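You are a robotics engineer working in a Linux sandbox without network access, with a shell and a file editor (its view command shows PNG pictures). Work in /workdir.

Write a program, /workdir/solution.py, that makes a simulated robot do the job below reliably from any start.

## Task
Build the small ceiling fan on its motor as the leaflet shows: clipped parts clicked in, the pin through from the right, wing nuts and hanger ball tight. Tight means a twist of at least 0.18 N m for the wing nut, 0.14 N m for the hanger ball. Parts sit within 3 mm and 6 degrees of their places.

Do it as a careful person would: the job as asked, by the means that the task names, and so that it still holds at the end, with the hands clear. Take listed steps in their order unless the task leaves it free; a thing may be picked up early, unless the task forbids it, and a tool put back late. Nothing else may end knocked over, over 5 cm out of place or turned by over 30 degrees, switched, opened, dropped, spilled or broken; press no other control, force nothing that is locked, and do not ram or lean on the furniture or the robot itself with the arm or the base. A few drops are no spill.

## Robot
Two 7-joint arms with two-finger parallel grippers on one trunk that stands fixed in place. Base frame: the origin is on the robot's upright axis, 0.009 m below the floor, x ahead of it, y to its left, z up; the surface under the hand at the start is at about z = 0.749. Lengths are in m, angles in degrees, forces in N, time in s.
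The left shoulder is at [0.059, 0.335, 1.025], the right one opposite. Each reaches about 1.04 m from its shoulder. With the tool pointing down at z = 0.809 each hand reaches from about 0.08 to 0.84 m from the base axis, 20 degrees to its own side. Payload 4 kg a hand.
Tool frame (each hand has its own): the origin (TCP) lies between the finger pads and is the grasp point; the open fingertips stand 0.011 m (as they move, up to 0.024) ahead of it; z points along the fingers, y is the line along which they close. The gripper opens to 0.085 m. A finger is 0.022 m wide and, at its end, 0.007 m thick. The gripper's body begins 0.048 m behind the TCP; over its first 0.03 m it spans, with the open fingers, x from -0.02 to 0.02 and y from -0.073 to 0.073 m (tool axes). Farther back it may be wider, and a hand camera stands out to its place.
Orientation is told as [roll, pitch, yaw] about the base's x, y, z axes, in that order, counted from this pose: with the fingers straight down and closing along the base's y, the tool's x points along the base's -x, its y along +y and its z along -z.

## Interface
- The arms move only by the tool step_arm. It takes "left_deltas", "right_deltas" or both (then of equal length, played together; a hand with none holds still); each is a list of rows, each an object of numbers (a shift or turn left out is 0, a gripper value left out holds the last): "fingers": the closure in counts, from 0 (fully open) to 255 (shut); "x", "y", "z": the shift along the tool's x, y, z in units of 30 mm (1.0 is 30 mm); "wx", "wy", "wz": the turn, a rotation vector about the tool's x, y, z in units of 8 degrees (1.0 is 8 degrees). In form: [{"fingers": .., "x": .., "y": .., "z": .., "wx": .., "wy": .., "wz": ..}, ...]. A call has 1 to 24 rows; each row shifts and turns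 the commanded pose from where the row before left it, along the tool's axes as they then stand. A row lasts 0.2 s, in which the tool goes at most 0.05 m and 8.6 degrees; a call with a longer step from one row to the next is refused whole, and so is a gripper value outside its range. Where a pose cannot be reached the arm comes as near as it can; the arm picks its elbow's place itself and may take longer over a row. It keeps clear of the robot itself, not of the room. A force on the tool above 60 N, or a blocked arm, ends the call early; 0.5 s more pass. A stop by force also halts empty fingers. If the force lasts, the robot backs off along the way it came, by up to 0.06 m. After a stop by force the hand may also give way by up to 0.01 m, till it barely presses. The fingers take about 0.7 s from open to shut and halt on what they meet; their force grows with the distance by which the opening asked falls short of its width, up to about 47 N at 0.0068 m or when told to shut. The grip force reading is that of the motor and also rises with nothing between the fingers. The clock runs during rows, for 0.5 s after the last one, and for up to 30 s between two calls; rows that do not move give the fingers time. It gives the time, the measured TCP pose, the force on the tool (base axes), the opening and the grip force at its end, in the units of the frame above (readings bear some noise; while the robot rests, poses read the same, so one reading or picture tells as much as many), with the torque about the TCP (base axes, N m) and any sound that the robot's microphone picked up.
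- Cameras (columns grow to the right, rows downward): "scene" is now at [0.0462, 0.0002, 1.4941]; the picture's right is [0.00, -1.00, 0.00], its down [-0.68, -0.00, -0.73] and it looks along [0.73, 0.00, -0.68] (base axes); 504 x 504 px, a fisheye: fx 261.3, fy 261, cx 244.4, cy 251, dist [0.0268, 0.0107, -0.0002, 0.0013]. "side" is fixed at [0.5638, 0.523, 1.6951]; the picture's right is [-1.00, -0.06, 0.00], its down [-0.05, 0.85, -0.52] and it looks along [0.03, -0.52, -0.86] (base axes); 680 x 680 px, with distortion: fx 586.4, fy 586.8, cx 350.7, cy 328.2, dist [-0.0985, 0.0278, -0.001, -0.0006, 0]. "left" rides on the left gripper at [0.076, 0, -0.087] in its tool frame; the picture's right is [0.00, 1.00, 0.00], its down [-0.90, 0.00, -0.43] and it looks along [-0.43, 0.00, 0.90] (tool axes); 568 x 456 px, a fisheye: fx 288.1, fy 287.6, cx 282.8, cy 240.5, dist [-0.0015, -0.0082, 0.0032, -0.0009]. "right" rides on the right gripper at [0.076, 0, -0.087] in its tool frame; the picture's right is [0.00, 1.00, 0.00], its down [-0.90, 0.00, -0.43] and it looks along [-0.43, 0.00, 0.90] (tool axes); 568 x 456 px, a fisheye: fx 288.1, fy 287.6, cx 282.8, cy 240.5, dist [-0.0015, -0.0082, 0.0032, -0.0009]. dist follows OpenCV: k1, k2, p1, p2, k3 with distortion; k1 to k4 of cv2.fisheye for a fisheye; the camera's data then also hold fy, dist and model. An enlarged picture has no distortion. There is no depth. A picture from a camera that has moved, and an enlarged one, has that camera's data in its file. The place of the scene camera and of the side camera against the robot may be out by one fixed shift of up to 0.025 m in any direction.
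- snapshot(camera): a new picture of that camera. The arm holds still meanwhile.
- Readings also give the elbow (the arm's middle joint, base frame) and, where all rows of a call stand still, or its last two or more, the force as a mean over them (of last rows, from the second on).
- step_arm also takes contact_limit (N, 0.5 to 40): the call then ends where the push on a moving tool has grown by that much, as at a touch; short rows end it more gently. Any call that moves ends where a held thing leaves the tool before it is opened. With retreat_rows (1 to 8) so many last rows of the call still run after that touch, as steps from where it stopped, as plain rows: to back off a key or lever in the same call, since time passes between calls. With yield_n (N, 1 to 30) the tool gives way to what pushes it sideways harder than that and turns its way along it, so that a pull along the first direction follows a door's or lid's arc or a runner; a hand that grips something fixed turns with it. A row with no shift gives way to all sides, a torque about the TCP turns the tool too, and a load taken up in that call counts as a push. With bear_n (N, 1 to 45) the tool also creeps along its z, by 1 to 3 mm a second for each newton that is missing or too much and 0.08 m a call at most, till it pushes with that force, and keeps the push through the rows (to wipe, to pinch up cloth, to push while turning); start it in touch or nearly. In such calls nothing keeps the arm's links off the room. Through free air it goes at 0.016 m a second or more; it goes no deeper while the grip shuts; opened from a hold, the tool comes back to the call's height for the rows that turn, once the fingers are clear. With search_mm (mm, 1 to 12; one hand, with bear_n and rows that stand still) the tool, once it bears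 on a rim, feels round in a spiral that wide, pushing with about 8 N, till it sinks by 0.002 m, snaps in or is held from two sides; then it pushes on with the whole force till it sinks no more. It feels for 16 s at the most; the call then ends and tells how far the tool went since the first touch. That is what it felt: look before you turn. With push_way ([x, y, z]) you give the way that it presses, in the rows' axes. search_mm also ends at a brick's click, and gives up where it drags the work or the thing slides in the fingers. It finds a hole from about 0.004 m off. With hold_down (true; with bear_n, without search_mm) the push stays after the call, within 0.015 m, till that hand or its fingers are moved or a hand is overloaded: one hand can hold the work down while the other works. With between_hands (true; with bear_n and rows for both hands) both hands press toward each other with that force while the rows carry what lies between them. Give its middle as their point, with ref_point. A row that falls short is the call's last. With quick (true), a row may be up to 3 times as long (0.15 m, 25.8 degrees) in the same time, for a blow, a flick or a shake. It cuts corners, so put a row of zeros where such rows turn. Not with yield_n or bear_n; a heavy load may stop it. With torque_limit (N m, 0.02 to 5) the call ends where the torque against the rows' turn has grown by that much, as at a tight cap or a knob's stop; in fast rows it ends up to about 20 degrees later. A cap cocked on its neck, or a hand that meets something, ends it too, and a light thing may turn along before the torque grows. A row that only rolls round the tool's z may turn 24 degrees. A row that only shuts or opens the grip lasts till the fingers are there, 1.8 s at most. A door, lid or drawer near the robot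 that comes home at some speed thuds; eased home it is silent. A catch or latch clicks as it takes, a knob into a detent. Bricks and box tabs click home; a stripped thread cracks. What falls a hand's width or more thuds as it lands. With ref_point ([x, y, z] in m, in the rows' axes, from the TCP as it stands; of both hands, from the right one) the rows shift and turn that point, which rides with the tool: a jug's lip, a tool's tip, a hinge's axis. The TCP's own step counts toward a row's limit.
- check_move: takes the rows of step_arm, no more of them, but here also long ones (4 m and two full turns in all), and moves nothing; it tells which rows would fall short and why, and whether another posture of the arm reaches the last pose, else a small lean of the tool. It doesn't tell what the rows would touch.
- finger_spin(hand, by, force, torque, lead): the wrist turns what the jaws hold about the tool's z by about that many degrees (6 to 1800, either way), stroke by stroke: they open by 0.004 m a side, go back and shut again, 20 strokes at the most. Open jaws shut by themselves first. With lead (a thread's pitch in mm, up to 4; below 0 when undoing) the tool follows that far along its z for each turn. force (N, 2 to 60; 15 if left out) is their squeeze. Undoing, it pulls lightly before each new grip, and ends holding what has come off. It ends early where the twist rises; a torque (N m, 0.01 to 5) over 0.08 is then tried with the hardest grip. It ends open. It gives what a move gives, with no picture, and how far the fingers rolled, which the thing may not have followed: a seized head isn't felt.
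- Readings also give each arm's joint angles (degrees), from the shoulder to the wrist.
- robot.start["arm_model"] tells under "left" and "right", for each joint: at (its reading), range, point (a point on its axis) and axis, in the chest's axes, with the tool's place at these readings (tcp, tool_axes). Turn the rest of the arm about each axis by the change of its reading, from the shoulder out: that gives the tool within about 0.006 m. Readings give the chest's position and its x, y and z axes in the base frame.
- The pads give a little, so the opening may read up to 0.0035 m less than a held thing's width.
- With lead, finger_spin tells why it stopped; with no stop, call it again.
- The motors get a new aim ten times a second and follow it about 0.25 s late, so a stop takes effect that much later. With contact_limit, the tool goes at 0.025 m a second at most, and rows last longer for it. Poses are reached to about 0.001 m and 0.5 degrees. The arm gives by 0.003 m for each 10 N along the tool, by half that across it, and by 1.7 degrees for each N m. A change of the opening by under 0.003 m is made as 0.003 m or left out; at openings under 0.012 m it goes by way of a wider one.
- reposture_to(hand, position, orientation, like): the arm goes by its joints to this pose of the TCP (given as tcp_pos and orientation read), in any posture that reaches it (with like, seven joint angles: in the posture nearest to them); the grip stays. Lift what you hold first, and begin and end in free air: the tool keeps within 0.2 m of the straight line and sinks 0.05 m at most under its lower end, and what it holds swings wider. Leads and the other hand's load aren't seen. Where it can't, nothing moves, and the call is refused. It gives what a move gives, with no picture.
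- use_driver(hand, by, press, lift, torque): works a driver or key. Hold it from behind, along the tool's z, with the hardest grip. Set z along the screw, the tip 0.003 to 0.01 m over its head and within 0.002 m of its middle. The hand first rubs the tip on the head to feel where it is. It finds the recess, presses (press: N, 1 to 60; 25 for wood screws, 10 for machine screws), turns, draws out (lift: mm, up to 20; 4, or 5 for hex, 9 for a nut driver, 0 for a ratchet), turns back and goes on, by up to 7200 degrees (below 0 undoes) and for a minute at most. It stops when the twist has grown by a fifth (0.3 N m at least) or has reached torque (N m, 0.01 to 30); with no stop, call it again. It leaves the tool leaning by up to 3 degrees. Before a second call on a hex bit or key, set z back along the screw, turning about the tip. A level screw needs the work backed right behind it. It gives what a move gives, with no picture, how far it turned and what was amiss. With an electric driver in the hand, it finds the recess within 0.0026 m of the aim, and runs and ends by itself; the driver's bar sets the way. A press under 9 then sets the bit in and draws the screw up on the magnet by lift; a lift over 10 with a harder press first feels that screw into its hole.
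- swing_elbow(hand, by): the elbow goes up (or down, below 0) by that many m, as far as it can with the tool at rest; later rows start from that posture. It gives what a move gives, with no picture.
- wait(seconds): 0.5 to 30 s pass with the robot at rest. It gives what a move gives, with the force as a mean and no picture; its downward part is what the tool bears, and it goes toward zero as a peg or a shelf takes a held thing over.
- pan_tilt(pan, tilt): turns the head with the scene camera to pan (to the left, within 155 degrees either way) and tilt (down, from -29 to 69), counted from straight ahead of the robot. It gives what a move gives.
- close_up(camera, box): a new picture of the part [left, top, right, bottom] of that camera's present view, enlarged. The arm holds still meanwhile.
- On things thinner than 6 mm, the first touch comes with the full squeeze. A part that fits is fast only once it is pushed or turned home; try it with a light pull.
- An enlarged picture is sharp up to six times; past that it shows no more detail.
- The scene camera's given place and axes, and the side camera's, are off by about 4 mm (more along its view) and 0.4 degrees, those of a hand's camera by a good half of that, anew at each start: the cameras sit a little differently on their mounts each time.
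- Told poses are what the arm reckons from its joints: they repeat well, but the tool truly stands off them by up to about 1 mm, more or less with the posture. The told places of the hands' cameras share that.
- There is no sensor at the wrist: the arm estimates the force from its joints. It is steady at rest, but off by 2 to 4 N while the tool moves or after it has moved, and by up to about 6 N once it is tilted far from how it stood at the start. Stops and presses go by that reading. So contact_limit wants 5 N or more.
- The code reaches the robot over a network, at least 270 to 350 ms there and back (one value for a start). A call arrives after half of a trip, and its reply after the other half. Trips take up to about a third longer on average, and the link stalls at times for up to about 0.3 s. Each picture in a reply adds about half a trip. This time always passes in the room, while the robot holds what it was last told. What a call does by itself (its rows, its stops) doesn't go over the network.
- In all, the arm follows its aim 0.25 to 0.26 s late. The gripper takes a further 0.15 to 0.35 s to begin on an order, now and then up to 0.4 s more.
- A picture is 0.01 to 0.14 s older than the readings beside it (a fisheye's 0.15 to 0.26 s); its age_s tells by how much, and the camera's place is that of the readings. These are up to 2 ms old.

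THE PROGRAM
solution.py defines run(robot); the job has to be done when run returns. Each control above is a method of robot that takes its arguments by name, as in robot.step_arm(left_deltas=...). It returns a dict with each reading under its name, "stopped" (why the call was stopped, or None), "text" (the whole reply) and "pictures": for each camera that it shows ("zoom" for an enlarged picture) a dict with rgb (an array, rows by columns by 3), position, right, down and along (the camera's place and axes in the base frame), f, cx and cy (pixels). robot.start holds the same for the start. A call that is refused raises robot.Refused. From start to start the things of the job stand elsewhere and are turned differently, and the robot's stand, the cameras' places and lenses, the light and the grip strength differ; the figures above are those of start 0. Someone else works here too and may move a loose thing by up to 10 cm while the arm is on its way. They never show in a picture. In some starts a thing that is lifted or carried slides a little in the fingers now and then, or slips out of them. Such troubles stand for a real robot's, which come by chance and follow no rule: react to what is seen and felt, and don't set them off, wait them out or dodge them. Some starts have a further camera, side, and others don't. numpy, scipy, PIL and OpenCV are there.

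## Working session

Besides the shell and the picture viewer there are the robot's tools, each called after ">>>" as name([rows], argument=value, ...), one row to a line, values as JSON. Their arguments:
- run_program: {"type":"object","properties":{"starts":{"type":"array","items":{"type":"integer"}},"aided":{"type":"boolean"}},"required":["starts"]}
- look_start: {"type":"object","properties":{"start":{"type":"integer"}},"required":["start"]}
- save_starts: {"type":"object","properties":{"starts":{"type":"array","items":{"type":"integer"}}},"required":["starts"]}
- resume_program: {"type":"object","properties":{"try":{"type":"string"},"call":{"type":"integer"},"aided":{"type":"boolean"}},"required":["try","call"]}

Start 0 reads:
clock: 0.0
left_tcp_pos: [0.4836, 0.2478, 1.0317]
left_orientation: [0.0, 0.0, 0.0]
left_contact_force: [0.0, 0.0, 0.0]
left_torque: [0.0, 0.0, 0.0]
left_grip_width: 0.0853
left_finger_force: 0.0
left_joint angles: [-16.1, 22.3, -39.0, 86.7, 14.2, 76.0, 155.7]
left_elbow: [0.2081, 0.3801, 1.4161]
right_tcp_pos: [0.4419, -0.1254, 1.087]
right_orientation: [0.0, 0.0, 0.0]
right_contact_force: [0.0, 0.0, 0.0]
right_torque: [0.0, 0.0, 0.0]
right_grip_width: 0.0853
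right_finger_force: 0.1
right_joint angles: [8.8, 18.9, -27.8, 78.3, 8.8, 84.9, 143.9]
right_elbow: [0.193, -0.3159, 1.424]
chest position: [-0.0, 0.0001, 1.0246]
chest axes: [[1.0, -0.0001, 0.0], [0.0001, 1.0, 0.0], [0.0, 0.0, 1.0]]
head pan, tilt: [0.1, 42.9]
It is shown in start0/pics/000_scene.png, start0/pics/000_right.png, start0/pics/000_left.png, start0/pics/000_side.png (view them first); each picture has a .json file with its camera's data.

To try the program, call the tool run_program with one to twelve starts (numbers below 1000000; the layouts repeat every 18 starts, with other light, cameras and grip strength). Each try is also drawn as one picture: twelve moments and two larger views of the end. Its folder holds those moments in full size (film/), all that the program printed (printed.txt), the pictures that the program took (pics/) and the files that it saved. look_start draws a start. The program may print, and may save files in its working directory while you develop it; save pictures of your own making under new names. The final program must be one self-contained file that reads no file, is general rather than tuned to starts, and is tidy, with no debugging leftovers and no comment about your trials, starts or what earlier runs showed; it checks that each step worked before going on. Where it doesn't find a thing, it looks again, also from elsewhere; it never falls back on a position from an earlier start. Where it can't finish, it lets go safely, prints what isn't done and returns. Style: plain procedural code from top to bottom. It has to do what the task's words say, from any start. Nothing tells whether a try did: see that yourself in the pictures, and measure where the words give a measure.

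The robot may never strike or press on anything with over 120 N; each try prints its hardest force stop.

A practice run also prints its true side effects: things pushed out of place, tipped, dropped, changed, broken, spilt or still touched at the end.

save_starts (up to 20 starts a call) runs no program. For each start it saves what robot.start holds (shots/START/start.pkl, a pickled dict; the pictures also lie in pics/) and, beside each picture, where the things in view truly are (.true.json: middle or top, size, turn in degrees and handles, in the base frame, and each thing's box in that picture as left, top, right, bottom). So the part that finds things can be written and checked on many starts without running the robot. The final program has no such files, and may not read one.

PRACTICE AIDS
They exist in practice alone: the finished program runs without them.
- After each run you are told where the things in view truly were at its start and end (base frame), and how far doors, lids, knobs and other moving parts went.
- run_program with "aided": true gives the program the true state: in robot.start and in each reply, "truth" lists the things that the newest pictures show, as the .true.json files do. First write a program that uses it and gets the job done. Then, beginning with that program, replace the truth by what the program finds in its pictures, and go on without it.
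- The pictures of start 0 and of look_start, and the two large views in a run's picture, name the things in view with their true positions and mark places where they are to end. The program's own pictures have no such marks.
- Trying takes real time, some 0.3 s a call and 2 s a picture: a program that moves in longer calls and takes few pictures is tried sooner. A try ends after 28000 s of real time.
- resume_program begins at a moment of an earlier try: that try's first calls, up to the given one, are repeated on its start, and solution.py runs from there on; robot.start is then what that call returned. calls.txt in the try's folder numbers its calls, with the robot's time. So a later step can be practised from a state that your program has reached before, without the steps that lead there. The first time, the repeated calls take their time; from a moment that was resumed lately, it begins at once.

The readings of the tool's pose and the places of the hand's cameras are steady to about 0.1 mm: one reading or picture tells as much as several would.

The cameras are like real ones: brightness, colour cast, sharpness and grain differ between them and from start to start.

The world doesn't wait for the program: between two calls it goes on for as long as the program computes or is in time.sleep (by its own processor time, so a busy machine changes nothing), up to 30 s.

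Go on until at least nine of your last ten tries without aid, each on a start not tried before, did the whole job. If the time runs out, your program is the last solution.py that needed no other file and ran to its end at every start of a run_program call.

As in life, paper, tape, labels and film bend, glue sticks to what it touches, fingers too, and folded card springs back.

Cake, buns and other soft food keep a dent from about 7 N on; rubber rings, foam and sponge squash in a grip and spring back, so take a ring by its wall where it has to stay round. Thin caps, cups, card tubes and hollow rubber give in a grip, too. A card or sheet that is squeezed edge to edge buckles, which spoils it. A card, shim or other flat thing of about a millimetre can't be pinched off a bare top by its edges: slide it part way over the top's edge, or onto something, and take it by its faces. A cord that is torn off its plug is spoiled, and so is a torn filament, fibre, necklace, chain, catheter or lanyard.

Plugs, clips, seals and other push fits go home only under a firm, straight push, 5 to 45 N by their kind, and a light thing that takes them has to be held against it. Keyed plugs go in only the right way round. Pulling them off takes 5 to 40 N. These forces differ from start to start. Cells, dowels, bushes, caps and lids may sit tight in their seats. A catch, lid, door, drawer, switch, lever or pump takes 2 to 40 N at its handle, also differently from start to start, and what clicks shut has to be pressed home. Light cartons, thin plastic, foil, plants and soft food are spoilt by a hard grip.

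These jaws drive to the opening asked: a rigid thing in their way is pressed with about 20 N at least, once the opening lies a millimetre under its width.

```bash
cd /workdir; ls -laR . | head -50; cat start0/pics/*.json; nproc; free -g
```

```text
.:
total 16
drwxr-xr-x  4 agent agent 4096 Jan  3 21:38 .
drwxr-xr-x 22 root  root  4096 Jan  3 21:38 ..
drwxr-xr-x  2 agent agent 4096 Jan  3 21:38 pics
drwxr-xr-x  3 agent agent 4096 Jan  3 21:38 start0

./pics:
total 8
drwxr-xr-x 2 agent agent 4096 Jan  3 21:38 .
drwxr-xr-x 4 agent agent 4096 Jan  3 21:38 ..

./start0:
total 12
drwxr-xr-x 3 agent agent 4096 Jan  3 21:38 .
drwxr-xr-x 4 agent agent 4096 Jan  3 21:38 ..
drwxr-xr-x 2 agent agent 4096 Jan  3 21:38 pics

./start0/pics:
total 1716
drwxr-xr-x 2 agent agent   4096 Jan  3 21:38 .
drwxr-xr-x 3 agent agent   4096 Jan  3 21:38 ..
-rw-r--r-- 1 agent agent    274 Jan  1  1970 000_left.json
-rw-r--r-- 1 agent agent 368723 Jan  1  1970 000_left.png
-rw-r--r-- 1 agent agent    273 Jan  1  1970 000_right.json
-rw-r--r-- 1 agent agent 384907 Jan  1  1970 000_right.png
-rw-r--r-- 1 agent agent    270 Jan  1  1970 000_scene.json
-rw-r--r-- 1 agent agent 409520 Jan  1  1970 000_scene.png
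-rw-r--r-- 1 agent agent    276 Jan  1  1970 000_side.json
-rw-r--r-- 1 agent agent 562837 Jan  1  1970 000_side.png
{"position": [0.4076, 0.2474, 1.1196], "right": [0.0014, 1.0, -0.0004], "down": [0.9035, -0.0011, 0.4285], "along": [0.4285, -0.001, -0.9035], "f": 288.1, "cx": 282.8, "cy": 240.5, "fy": 287.6, "dist": [-0.0015, -0.0082, 0.0032, -0.0009], "model": "fisheye", "age_s": 0.225}{"position": [0.3666, -0.1249, 1.1734], "right": [0.0001, 1.0, -0.0002], "down": [0.9036, -0.0, 0.4283], "along": [0.4283, -0.0002, -0.9036], "f": 288.1, "cx": 282.8, "cy": 240.5, "fy": 287.6, "dist": [-0.0015, -0.0082, 0.0032, -0.0009], "model": "fisheye", "age_s": 0.201}{"position": [0.0462, 0.0002, 1.4941], "right": [0.0014, -1.0, 0.0], "down": [-0.6801, -0.0009, -0.7331], "along": [0.7331, 0.001, -0.6801], "f": 261.3, "cx": 244.4, "cy": 251.0, "fy": 261.0, "dist": [0.0268, 0.0107, -0.0002, 0.0013], "model": "fisheye", "age_s": 0.184}{"position": [0.5638, 0.523, 1.6951], "right": [-0.998, -0.0627, 0.0], "down": [-0.0537, 0.8546, -0.5165], "along": [0.0324, -0.5155, -0.8563], "f": 586.4, "cx": 350.7, "cy": 328.2, "fy": 586.8, "dist": [-0.0985, 0.0278, -0.001, -0.0006, 0], "model": "radial", "age_s": 0.092}2
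               total        used        free      shared  buff/cache   available
Mem:               3           0           3           0           0           3
Swap:              0           0           0
```

View /workdir/start0/pics/000_scene.png

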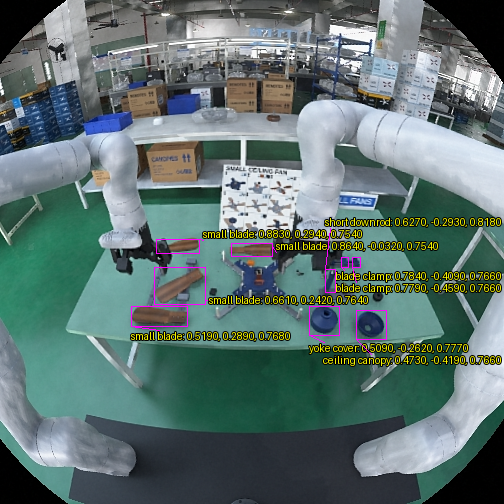

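View /workdir/start0/pics/000_right.png

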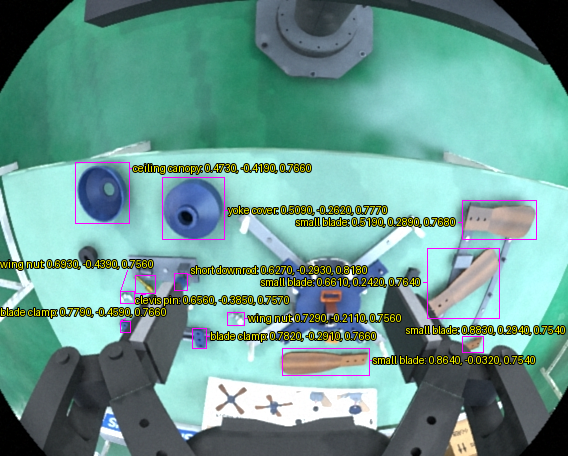

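View /workdir/start0/pics/000_left.png

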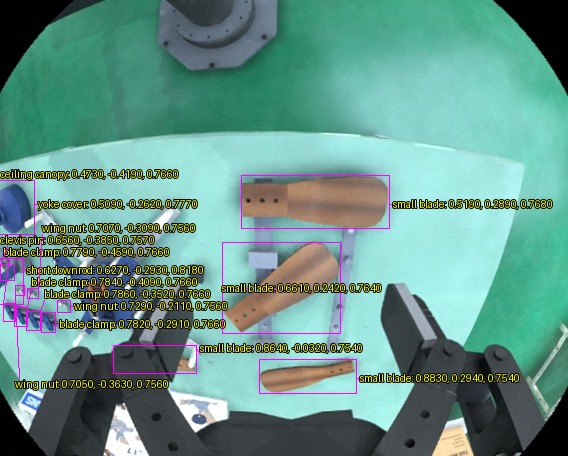

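View /workdir/start0/pics/000_side.png

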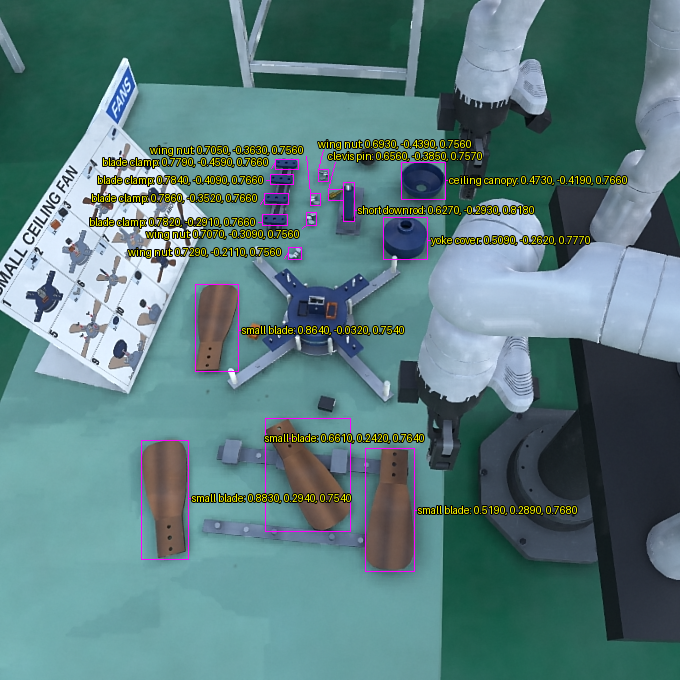

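>>> save_starts(starts=[0,1,2,3,4,5,6,7,8,9,10,11,12,13,14,15,16,17])

```text
shots/0: start.pkl, pics/000_scene.true.json, pics/000_right.true.json, pics/000_left.true.json, pics/000_side.true.json
shots/1: start.pkl, pics/000_scene.true.json, pics/000_right.true.json, pics/000_left.true.json, pics/000_side.true.json
shots/2: start.pkl, pics/000_scene.true.json, pics/000_right.true.json, pics/000_left.true.json, pics/000_side.true.json
shots/3: start.pkl, pics/000_scene.true.json, pics/000_right.true.json, pics/000_left.true.json, pics/000_side.true.json
shots/4: start.pkl, pics/000_scene.true.json, pics/000_right.true.json, pics/000_left.true.json, pics/000_side.true.json
shots/5: start.pkl, pics/000_scene.true.json, pics/000_right.true.json, pics/000_left.true.json, pics/000_side.true.json
shots/6: start.pkl, pics/000_scene.true.json, pics/000_right.true.json, pics/000_left.true.json, pics/000_side.true.json
shots/7: start.pkl, pics/000_scene.true.json, pics/000_right.true.json, pics/000_left.true.json, pics/000_side.true.json
shots/8: start.pkl, pics/000_scene.true.json, pics/000_right.true.json, pics/000_left.true.json, pics/000_side.true.json
shots/9: start.pkl, pics/000_scene.true.json, pics/000_right.true.json, pics/000_left.true.json, pics/000_side.true.json
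shots/10: start.pkl, pics/000_scene.true.json, pics/000_right.true.json, pics/000_left.true.json, pics/000_side.true.json
shots/11: start.pkl, pics/000_scene.true.json, pics/000_right.true.json, pics/000_left.true.json, pics/000_side.true.json
shots/12: start.pkl, pics/000_scene.true.json, pics/000_right.true.json, pics/000_left.true.json, pics/000_side.true.json
shots/13: start.pkl, pics/000_scene.true.json, pics/000_right.true.json, pics/000_left.true.json, pics/000_side.true.json
shots/14: start.pkl, pics/000_scene.true.json, pics/000_right.true.json, pics/000_left.true.json, pics/000_side.true.json
shots/15: start.pkl, pics/000_scene.true.json, pics/000_right.true.json, pics/000_left.true.json, pics/000_side.true.json
shots/16: start.pkl, pics/000_scene.true.json, pics/000_right.true.json, pics/000_left.true.json, pics/000_side.true.json
shots/17: start.pkl, pics/000_scene.true.json, pics/000_right.true.json, pics/000_left.true.json, pics/000_side.true.json
```

```bash
cd /workdir; ls shots/0 shots/0/pics; cat shots/0/pics/000_side.true.json; python3 -c "
import pickle
d=pickle.load(open('shots/0/start.pkl','rb'))
for k,v in d.items():
    if k=='pictures':
        for c,p in v.items(): print(c,{a:(b if a!='rgb' else b.shape) for a,b in p.items()})
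    else: print(k,v)
"; python3 -c "import cv2,scipy,numpy,sys;print(cv2.__version__,scipy.__version__,numpy.__version__,sys.version)"; pip list 2>/dev/null
```

```text
shots/0:
pics
start.pkl

shots/0/pics:
000_left.json
000_left.png
000_left.true.json
000_right.json
000_right.png
000_right.true.json
000_scene.json
000_scene.png
000_scene.true.json
000_side.json
000_side.png
000_side.true.json
{"time_s": 0.0, "things": [{"name": "small blade", "centre": [0.519, 0.289, 0.768], "size": [0.19, 0.074, 0.017], "yaw": 89.0, "tilt": 0, "foot_top_z": [0.759, 0.776], "box": [365, 448, 414, 571]}, {"name": "blade clamp", "centre": [0.782, -0.291, 0.766], "size": [0.049, 0.022, 0.006], "yaw": -1.0, "tilt": 0, "foot_top_z": [0.763, 0.769], "box": [262, 214, 287, 225]}, {"name": "small blade", "centre": [0.864, -0.032, 0.754], "size": [0.19, 0.074, 0.017], "yaw": -87.0, "tilt": 7, "foot_top_z": [0.74, 0.768], "box": [195, 284, 238, 371]}, {"name": "blade clamp", "centre": [0.786, -0.352, 0.766], "size": [0.049, 0.022, 0.006], "yaw": -1.0, "tilt": 0, "foot_top_z": [0.763, 0.769], "box": [264, 193, 288, 204]}, {"name": "small blade", "centre": [0.661, 0.242, 0.764], "size": [0.19, 0.074, 0.017], "yaw": 126.0, "tilt": 14, "foot_top_z": [0.737, 0.791], "box": [265, 418, 350, 531]}, {"name": "blade clamp", "centre": [0.784, -0.409, 0.766], "size": [0.049, 0.022, 0.006], "yaw": -4.0, "tilt": 0, "foot_top_z": [0.763, 0.769], "box": [270, 174, 293, 184]}, {"name": "small blade", "centre": [0.883, 0.294, 0.754], "size": [0.19, 0.074, 0.017], "yaw": -73.0, "tilt": 7, "foot_top_z": [0.74, 0.768], "box": [141, 440, 188, 559]}, {"name": "blade clamp", "centre": [0.779, -0.459, 0.766], "size": [0.049, 0.022, 0.006], "yaw": -1.0, "tilt": 0, "foot_top_z": [0.763, 0.769], "box": [275, 159, 298, 169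]}, {"name": "short downrod", "centre": [0.627, -0.293, 0.818], "size": [0.021, 0.021, 0.125], "yaw": -91.0, "tilt": 0, "foot_top_z": [0.755, 0.88], "box": [343, 182, 354, 221]}, {"name": "clevis pin", "centre": [0.656, -0.385, 0.757], "size": [0.044, 0.013, 0.013], "yaw": 37.0, "tilt": 149, "foot_top_z": [0.747, 0.768], "box": [328, 189, 343, 200]}, {"name": "yoke cover", "centre": [0.509, -0.262, 0.777], "size": [0.089, 0.089, 0.056], "yaw": 12.0, "tilt": 0, "foot_top_z": [0.749, 0.805], "box": [383, 217, 427, 259]}, {"name": "ceiling canopy", "centre": [0.473, -0.419, 0.766], "size": [0.096, 0.096, 0.034], "yaw": -6.0, "tilt": 0, "foot_top_z": [0.749, 0.783], "box": [401, 162, 445, 199]}, {"name": "wing nut", "centre": [0.729, -0.211, 0.756], "size": [0.031, 0.014, 0.018], "yaw": 52.0, "tilt": 90, "foot_top_z": [0.749, 0.763], "box": [288, 247, 301, 259]}, {"name": "wing nut", "centre": [0.707, -0.309, 0.756], "size": [0.031, 0.014, 0.018], "yaw": -94.0, "tilt": 90, "foot_top_z": [0.749, 0.763], "box": [306, 212, 316, 225]}, {"name": "wing nut", "centre": [0.705, -0.363, 0.756], "size": [0.031, 0.014, 0.018], "yaw": -72.0, "tilt": 90, "foot_top_z": [0.749, 0.763], "box": [310, 193, 320, 205]}, {"name": "wing nut", "centre": [0.693, -0.439, 0.756], "size": [0.031, 0.014, 0.018], "yaw": 105.0, "tilt": 90, "foot_top_z": [0.749, 0.763], "box": [318, 169, 328, 181]}]}stopped None
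text clock: 0.0
left_tcp_pos: [0.4836, 0.2478, 1.0317]
left_orientation: [0.0, 0.0, 0.0]
left_contact_force: [0.0, 0.0, 0.0]
left_torque: [0.0, 0.0, 0.0]
left_grip_width: 0.0853
left_finger_force: 0.0
left_joint angles: [-16.1, 22.3, -39.0, 86.7, 14.2, 76.0, 155.7]
left_elbow: [0.2081, 0.3801, 1.4161]
right_tcp_pos: [0.4419, -0.1254, 1.087]
right_orientation: [0.0, 0.0, 0.0]
right_contact_force: [0.0, 0.0, 0.0]
right_torque: [0.0, 0.0, 0.0]
right_grip_width: 0.0853
right_finger_force: 0.1
right_joint angles: [8.8, 18.9, -27.8, 78.3, 8.8, 84.9, 143.9]
right_elbow: [0.193, -0.3159, 1.424]
chest position: [-0.0, 0.0001, 1.0246]
chest axes: [[1.0, -0.0001, 0.0], [0.0001, 1.0, 0.0], [0.0, 0.0, 1.0]]
head pan, tilt: [0.1, 42.9]
clock 0.0
left_tcp_pos [0.4836, 0.2478, 1.0317]
left_orientation [0.0, 0.0, 0.0]
left_contact_force [0.0, 0.0, 0.0]
left_torque [0.0, 0.0, 0.0]
left_grip_width 0.0853
left_finger_force 0.0
left_joint angles [-16.1, 22.3, -39.0, 86.7, 14.2, 76.0, 155.7]
left_elbow [0.2081, 0.3801, 1.4161]
right_tcp_pos [0.4419, -0.1254, 1.087]
right_orientation [0.0, 0.0, 0.0]
right_contact_force [0.0, 0.0, 0.0]
right_torque [0.0, 0.0, 0.0]
right_grip_width 0.0853
right_finger_force 0.1
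right_joint angles [8.8, 18.9, -27.8, 78.3, 8.8, 84.9, 143.9]
right_elbow [0.193, -0.3159, 1.424]
chest position [-0.0, 0.0001, 1.0246]
chest axes [[1.0, -0.0001, 0.0], [0.0001, 1.0, 0.0], [0.0, 0.0, 1.0]]
head pan, tilt [0.1, 42.9]
scene {'position': array([4.6200e-02, 2.0000e-04, 1.4941e+00]), 'right': array([ 0.0014, -1.    ,  0.    ]), 'down': array([-0.6801, -0.0009, -0.7331]), 'along': array([ 0.7331,  0.001 , -0.6801]), 'f': 261.3, 'cx': 244.4, 'cy': 251.0, 'fy': 261.0, 'dist': array([ 0.0268,  0.0107, -0.0002,  0.0013]), 'model': 'fisheye', 'age_s': 0.184, 'rgb': (504, 504, 3)}
right {'position': array([ 0.3666, -0.1249,  1.1734]), 'right': array([ 1.e-04,  1.e+00, -2.e-04]), 'down': array([ 0.9036, -0.    ,  0.4283]), 'along': array([ 4.283e-01, -2.000e-04, -9.036e-01]), 'f': 288.1, 'cx': 282.8, 'cy': 240.5, 'fy': 287.6, 'dist': array([-0.0015, -0.0082,  0.0032, -0.0009]), 'model': 'fisheye', 'age_s': 0.201, 'rgb': (456, 568, 3)}
left {'position': array([0.4076, 0.2474, 1.1196]), 'right': array([ 1.4e-03,  1.0e+00, -4.0e-04]), 'down': array([ 0.9035, -0.0011,  0.4285]), 'along': array([ 0.4285, -0.001 , -0.9035]), 'f': 288.1, 'cx': 282.8, 'cy': 240.5, 'fy': 287.6, 'dist': array([-0.0015, -0.0082,  0.0032, -0.0009]), 'model': 'fisheye', 'age_s': 0.225, 'rgb': (456, 568, 3)}
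side {'position': array([0.5638, 0.523 , 1.6951]), 'right': array([-0.998 , -0.0627,  0.    ]), 'down': array([-0.0537,  0.8546, -0.5165]), 'along': array([ 0.0324, -0.5155, -0.8563]), 'f': 586.4, 'cx': 350.7, 'cy': 328.2, 'fy': 586.8, 'dist': array([-0.0985,  0.0278, -0.001 , -0.0006,  0.    ]), 'model': 'radial', 'age_s': 0.092, 'rgb': (680, 680, 3)}
arm_model {'left': {'at': [-16.09, 22.26, -39.02, 86.74, 14.19, 76.01, 155.74], 'range': [[-175.0, 175.0], [-126.0, 126.0], [-175.0, 175.0], [2.0, 145.0], [-175.0, 175.0], [-117.0, 117.0], [-175.0, 175.0]], 'point': [[0.06, 0.33, -0.1284], [0.0585, 0.3352, 0.0], [0.1333, 0.3634, 0.1947], [0.2077, 0.3797, 0.3909], [0.3899, 0.2907, 0.3422], [0.4835, 0.2483, 0.3166], [0.4835, 0.248, 0.1492]], 'axis': [[0.0, 0.0, -1.0], [-0.2772, 0.9608, 0.0], [0.3639, 0.105, 0.9255], [0.3446, 0.908, -0.2385], [0.8846, -0.3991, -0.2412], [0.4111, 0.9116, -0.0006], [0.0003, -0.0008, -1.0]], 'slides': [False, False, False, False, False, False, False], 'tcp': [0.4835, 0.2479, 0.0071], 'tool_axes': [[-1.0, 0.0003, -0.0003], [0.0003, 1.0, -0.0008], [0.0003, -0.0008, -1.0]]}, 'right': {'at': [8.83, 18.95, -27.84, 78.3, 8.76, 84.88, 143.87], 'range': [[-175.0, 175.0], [-126.0, 126.0], [-175.0, 175.0], [2.0, 145.0], [-175.0, 175.0], [-117.0, 117.0], [-175.0, 175.0]], 'point': [[0.06, -0.33, -0.1284], [0.0608, -0.3353, 0.0], [0.1293, -0.3311, 0.199], [0.1932, -0.3155, 0.3989], [0.3571, -0.1879, 0.3813], [0.4422, -0.1255, 0.3718], [0.4421, -0.1253, 0.2043]], 'axis': [[0.0, 0.0, 1.0], [-0.1535, 0.9882, 0.0], [-0.3208, -0.0498, -0.9458], [-0.5722, 0.806, 0.1516], [-0.8041, -0.5877, 0.0894], [-0.5901, 0.8074, 0.0], [0.0002, 0.0001, 1.0]], 'slides': [False, False, False, False, False, False, False], 'tcp': [0.442, -0.1254, 0.0623], 'tool_axes': [[-1.0, -0.0005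, 0.0002], [-0.0005, 1.0, -0.0001], [-0.0002, -0.0001, -1.0]]}}
4.12.0 1.16.1 2.3.5 3.13.15 (main, Aug  5 2026, 12:25:43) [GCC 15.3.0]
```

View /workdir/shots/0/pics/000_side.png

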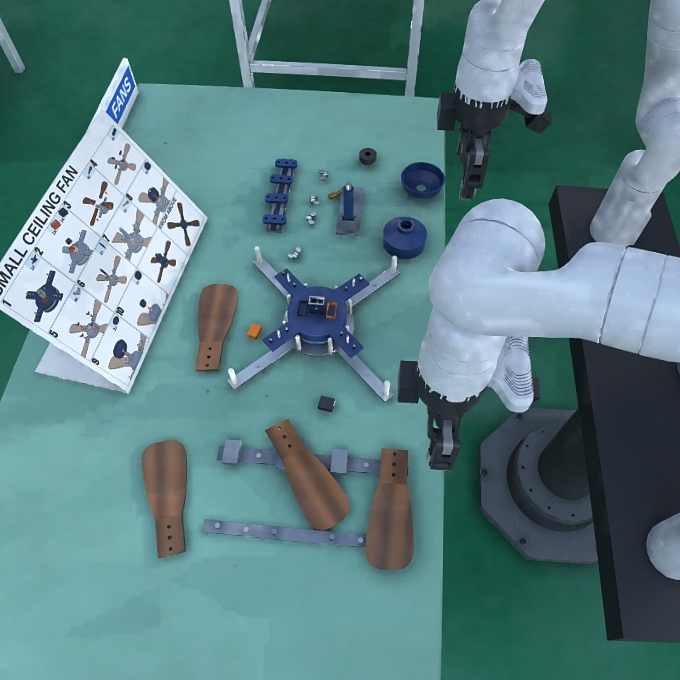

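```bash
cd /workdir; mkdir -p my; python3 -c "
from PIL import Image
for k in range(3):
    W=Image.new('RGB',(3*600,2*680))
    for i in range(6):
        im=Image.open(f'shots/{k*6+i}/pics/000_side.png').crop((0,0,600,680))
        W.paste(im,((i%3)*600,(i//3)*680))
    W.save(f'my/sides{k}.png')
"
cat > solution.py <<'E'
def run(robot):
    r=robot.close_up(camera="scene", box=[212,155,305,240])
    print(r["text"])
    r=robot.close_up(camera="scene", box=[215,160,265,205])
    r=robot.close_up(camera="side", box=[220,235,410,410])
    r=robot.close_up(camera="side", box=[250,140,450,270])
    r=robot.close_up(camera="side", box=[130,390,430,590])
E
```

```text
(no output)
```

>>> run_program(starts=[0], aided=true)

```text
start 0: the program ran to its end; ended at 2 s after 5 calls; force stops 0; side effects: none; picture: runs/002_start0/film.png
truly, at the start (base frame, m): small blade middle [0.519, 0.289, 0.768], turned 89.0 degrees; blade clamp middle [0.782, -0.291, 0.766], turned -1.0 degrees; small blade middle [0.864, -0.032, 0.754], turned -87.0 degrees; blade clamp middle [0.786, -0.352, 0.766], turned -1.0 degrees; small blade middle [0.661, 0.242, 0.764], turned 126.0 degrees; blade clamp middle [0.784, -0.409, 0.766], turned -4.0 degrees; small blade middle [0.883, 0.294, 0.754], turned -73.0 degrees; blade clamp middle [0.779, -0.459, 0.766], turned -1.0 degrees; short downrod middle [0.627, -0.293, 0.818], turned -91.0 degrees; clevis pin middle [0.656, -0.385, 0.757], turned 37.0 degrees; yoke cover middle [0.509, -0.262, 0.777], turned 12.0 degrees; ceiling canopy middle [0.473, -0.419, 0.766], turned -6.0 degrees; wing nut middle [0.729, -0.211, 0.756], turned 52.0 degrees; wing nut middle [0.707, -0.309, 0.756], turned -94.0 degrees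; wing nut middle [0.705, -0.363, 0.756], turned -72.0 degrees; wing nut middle [0.693, -0.439, 0.756], turned 105.0 degrees
truly, at the end (base frame, m): small blade middle [0.519, 0.289, 0.768], turned 89.0 degrees; blade clamp middle [0.782, -0.291, 0.766], turned -1.0 degrees; small blade middle [0.864, -0.032, 0.754], turned -87.0 degrees; blade clamp middle [0.786, -0.352, 0.766], turned -1.0 degrees; small blade middle [0.661, 0.242, 0.764], turned 126.0 degrees; blade clamp middle [0.784, -0.409, 0.766], turned -4.0 degrees; small blade middle [0.883, 0.294, 0.754], turned -73.0 degrees; blade clamp middle [0.779, -0.459, 0.766], turned -1.0 degrees; short downrod middle [0.627, -0.293, 0.818], turned -91.0 degrees; clevis pin middle [0.656, -0.385, 0.757], turned 37.0 degrees; yoke cover middle [0.509, -0.262, 0.777], turned 12.0 degrees; ceiling canopy middle [0.473, -0.419, 0.766], turned -6.0 degrees; wing nut middle [0.729, -0.211, 0.756], turned 52.0 degrees; wing nut middle [0.707, -0.309, 0.756], turned -94.0 degrees; wing nut middle [0.705, -0.363, 0.756], turned -72.0 degrees; wing nut middle [0.693, -0.439, 0.756], turned 105.0 degrees
5.13 times; it has an f, cx and cy of its own
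```

View /workdir/my/sides0.png

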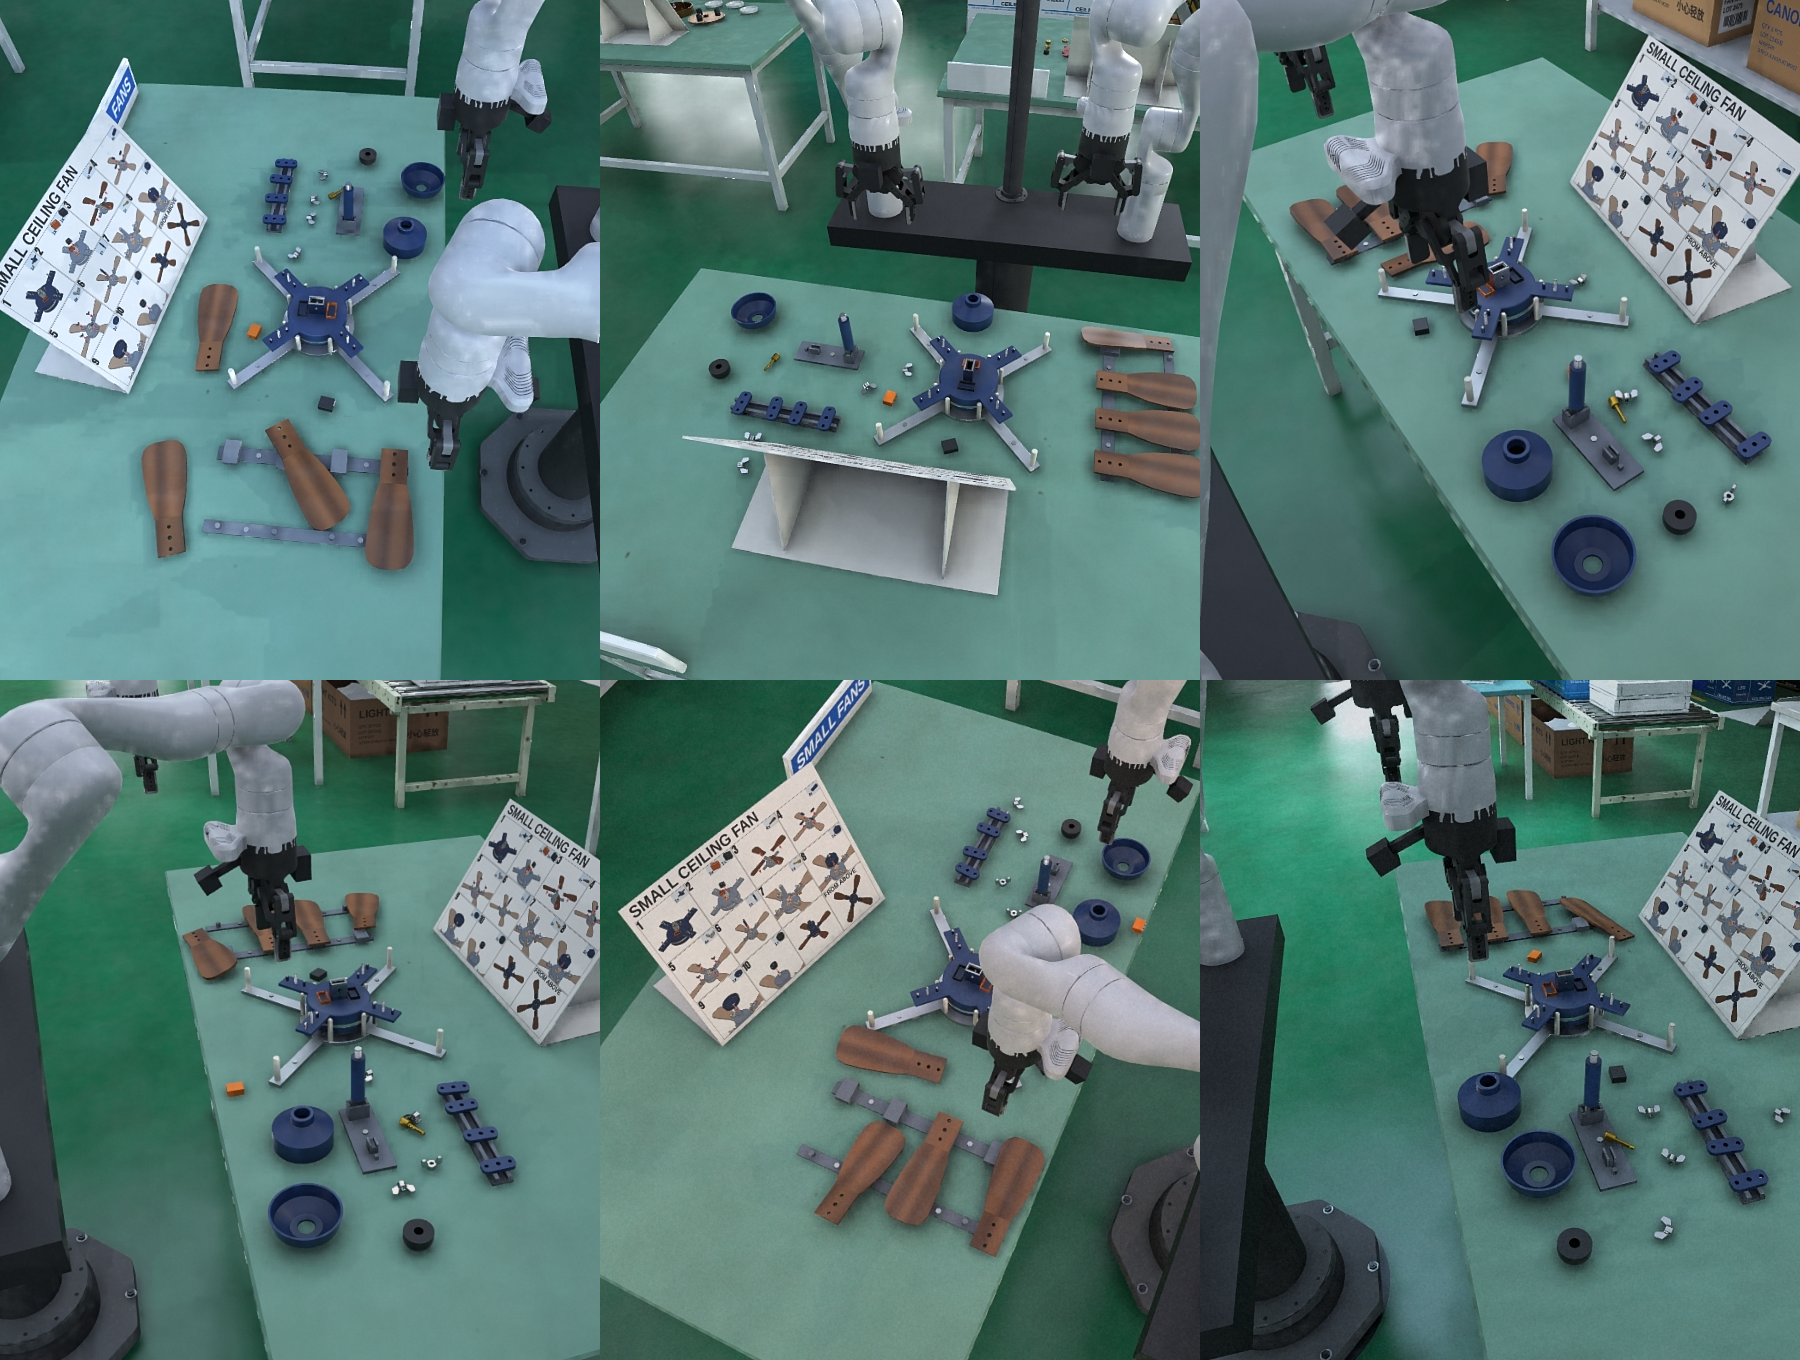

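View /workdir/my/sides1.png

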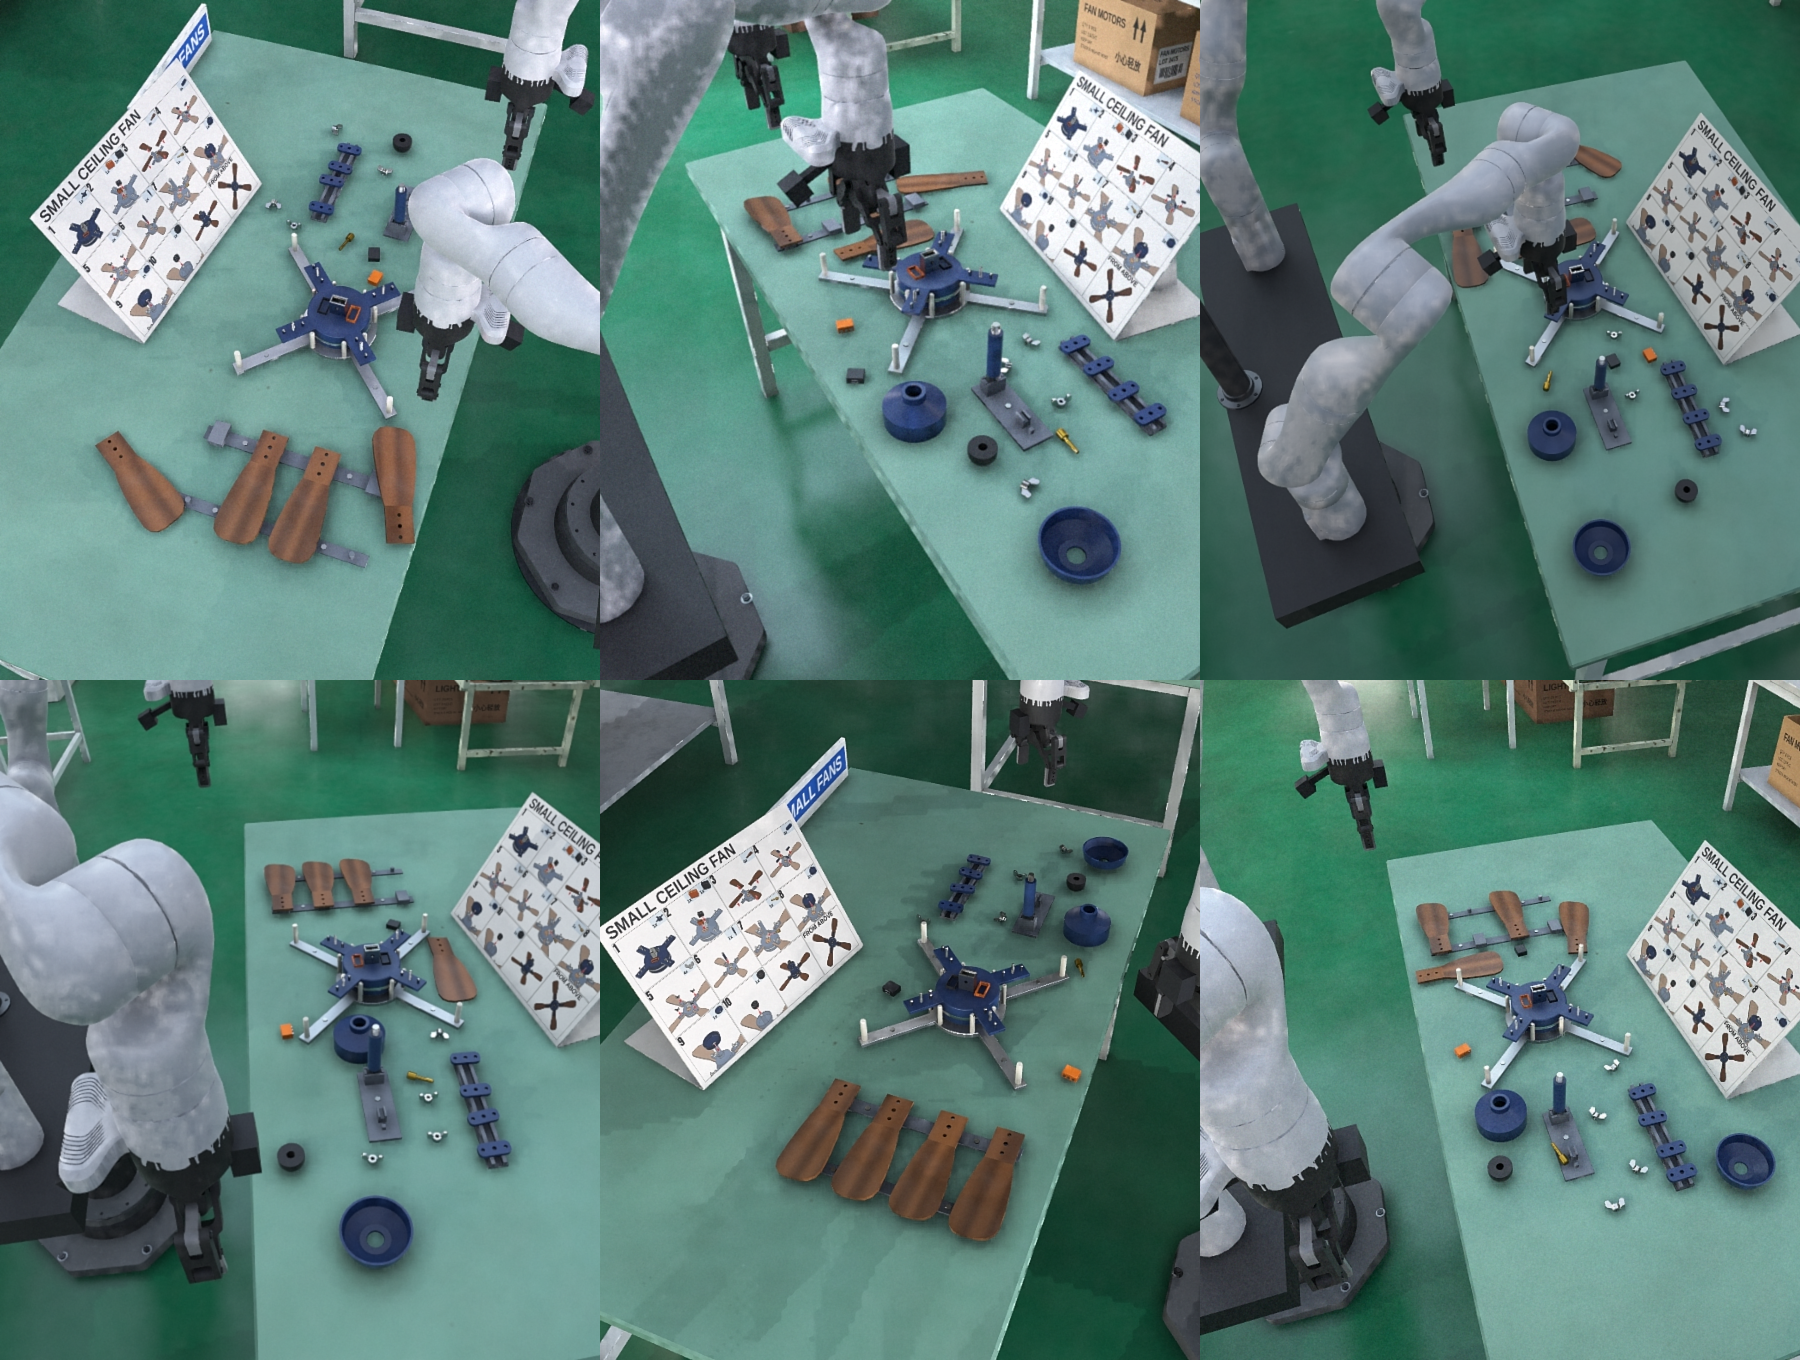

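View /workdir/my/sides2.png

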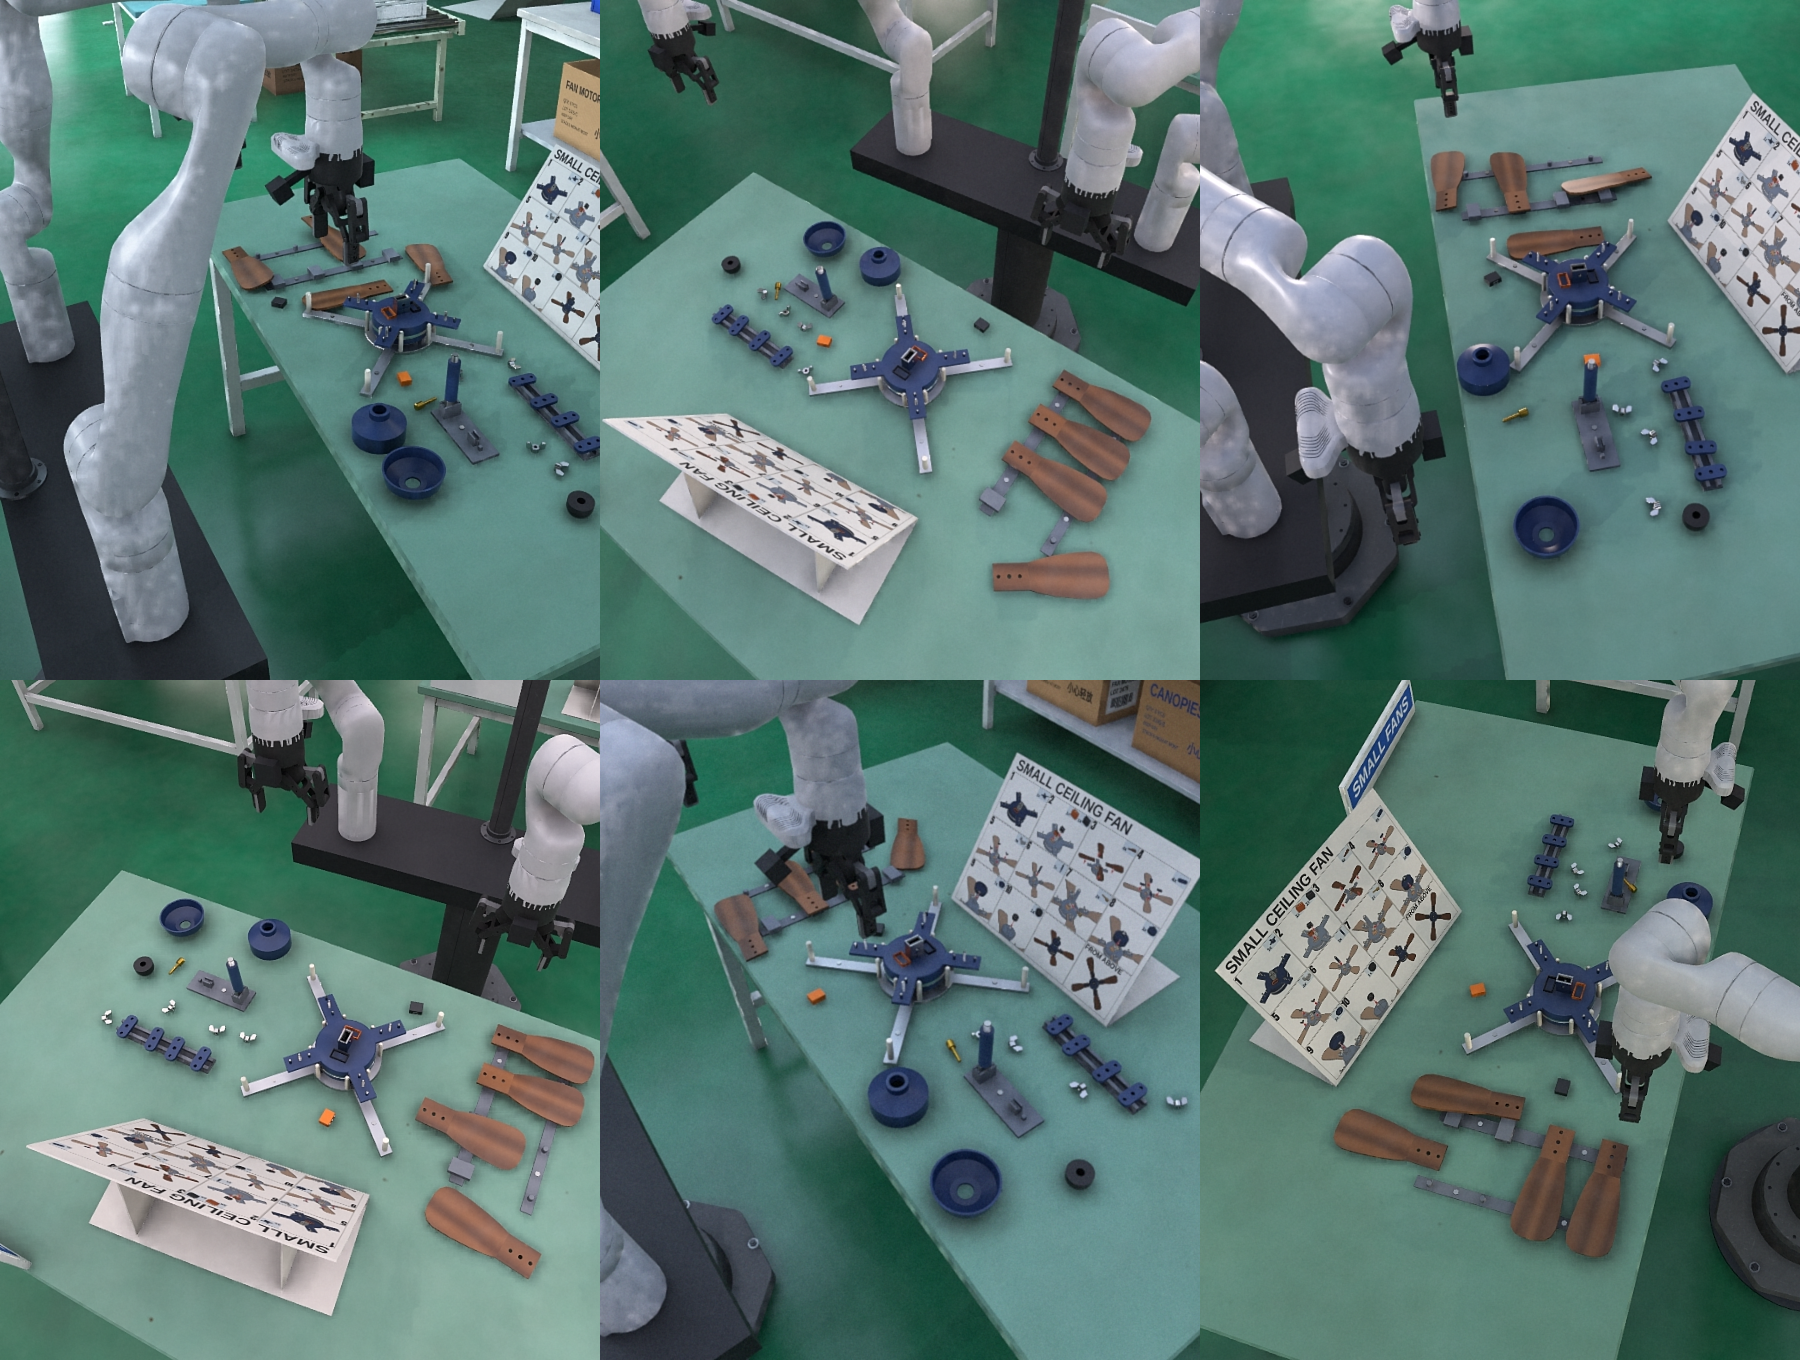

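```bash
cd /workdir; ls -R runs/002_start0; cat runs/002_start0/calls.txt; cat runs/002_start0/pics/*zoom*.json | head -c 3000
```

```text
runs/002_start0:
calls.txt
film
film.png
pics
printed.txt
solution.py

runs/002_start0/film:
00_0s.png
01_0s.png
02_0s.png
03_0s.png
04_0s.png
05_0s.png
06_2s.png
07_2s.png
08_2s.png
09_2s.png
10_2s.png
11_2s.png

runs/002_start0/pics:
000_left.json
000_left.png
000_right.json
000_right.png
000_scene.json
000_scene.png
000_side.json
000_side.png
001_zoom.json
001_zoom.png
002_zoom.json
002_zoom.png
003_zoom.json
003_zoom.png
004_zoom.json
004_zoom.png
005_zoom.json
005_zoom.png
1 0.2 s close_up
2 0.7 s close_up
3 1.2 s close_up
4 1.7 s close_up
5 2.2 s close_up
{"position": [0.0462, 0.0002, 1.4941], "right": [0.0015, -1.0, 0.0], "down": [-0.6801, -0.001, -0.7331], "along": [0.7331, 0.0011, -0.6801], "f": 1339.5, "cx": 173.8, "cy": 541.3, "age_s": 0.184}{"position": [0.0462, 0.0002, 1.4941], "right": [0.0015, -1.0, 0.0], "down": [-0.6801, -0.001, -0.7331], "along": [0.7331, 0.0011, -0.6801], "f": 1880.1, "cx": 284.9, "cy": 760.8, "age_s": 0.208}{"position": [0.5638, 0.523, 1.6951], "right": [-0.998, -0.0627, 0.0], "down": [-0.0537, 0.8546, -0.5165], "along": [0.0324, -0.5155, -0.8563], "f": 2086.8, "cx": 468.0, "cy": 360.1, "age_s": 0.072}{"position": [0.5638, 0.523, 1.6951], "right": [-0.998, -0.0627, 0.0], "down": [-0.0537, 0.8546, -0.5165], "along": [0.0324, -0.5155, -0.8563], "f": 1969.8, "cx": 342.0, "cy": 757.4, "age_s": 0.072}{"position": [0.5638, 0.523, 1.6951], "right": [-0.998, -0.0627, 0.0], "down": [-0.0537, 0.8546, -0.5165], "along": [0.0324, -0.5155, -0.8563], "f": 1289.8, "cx": 501.4, "cy": -25.8, "age_s": 0.072}
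```

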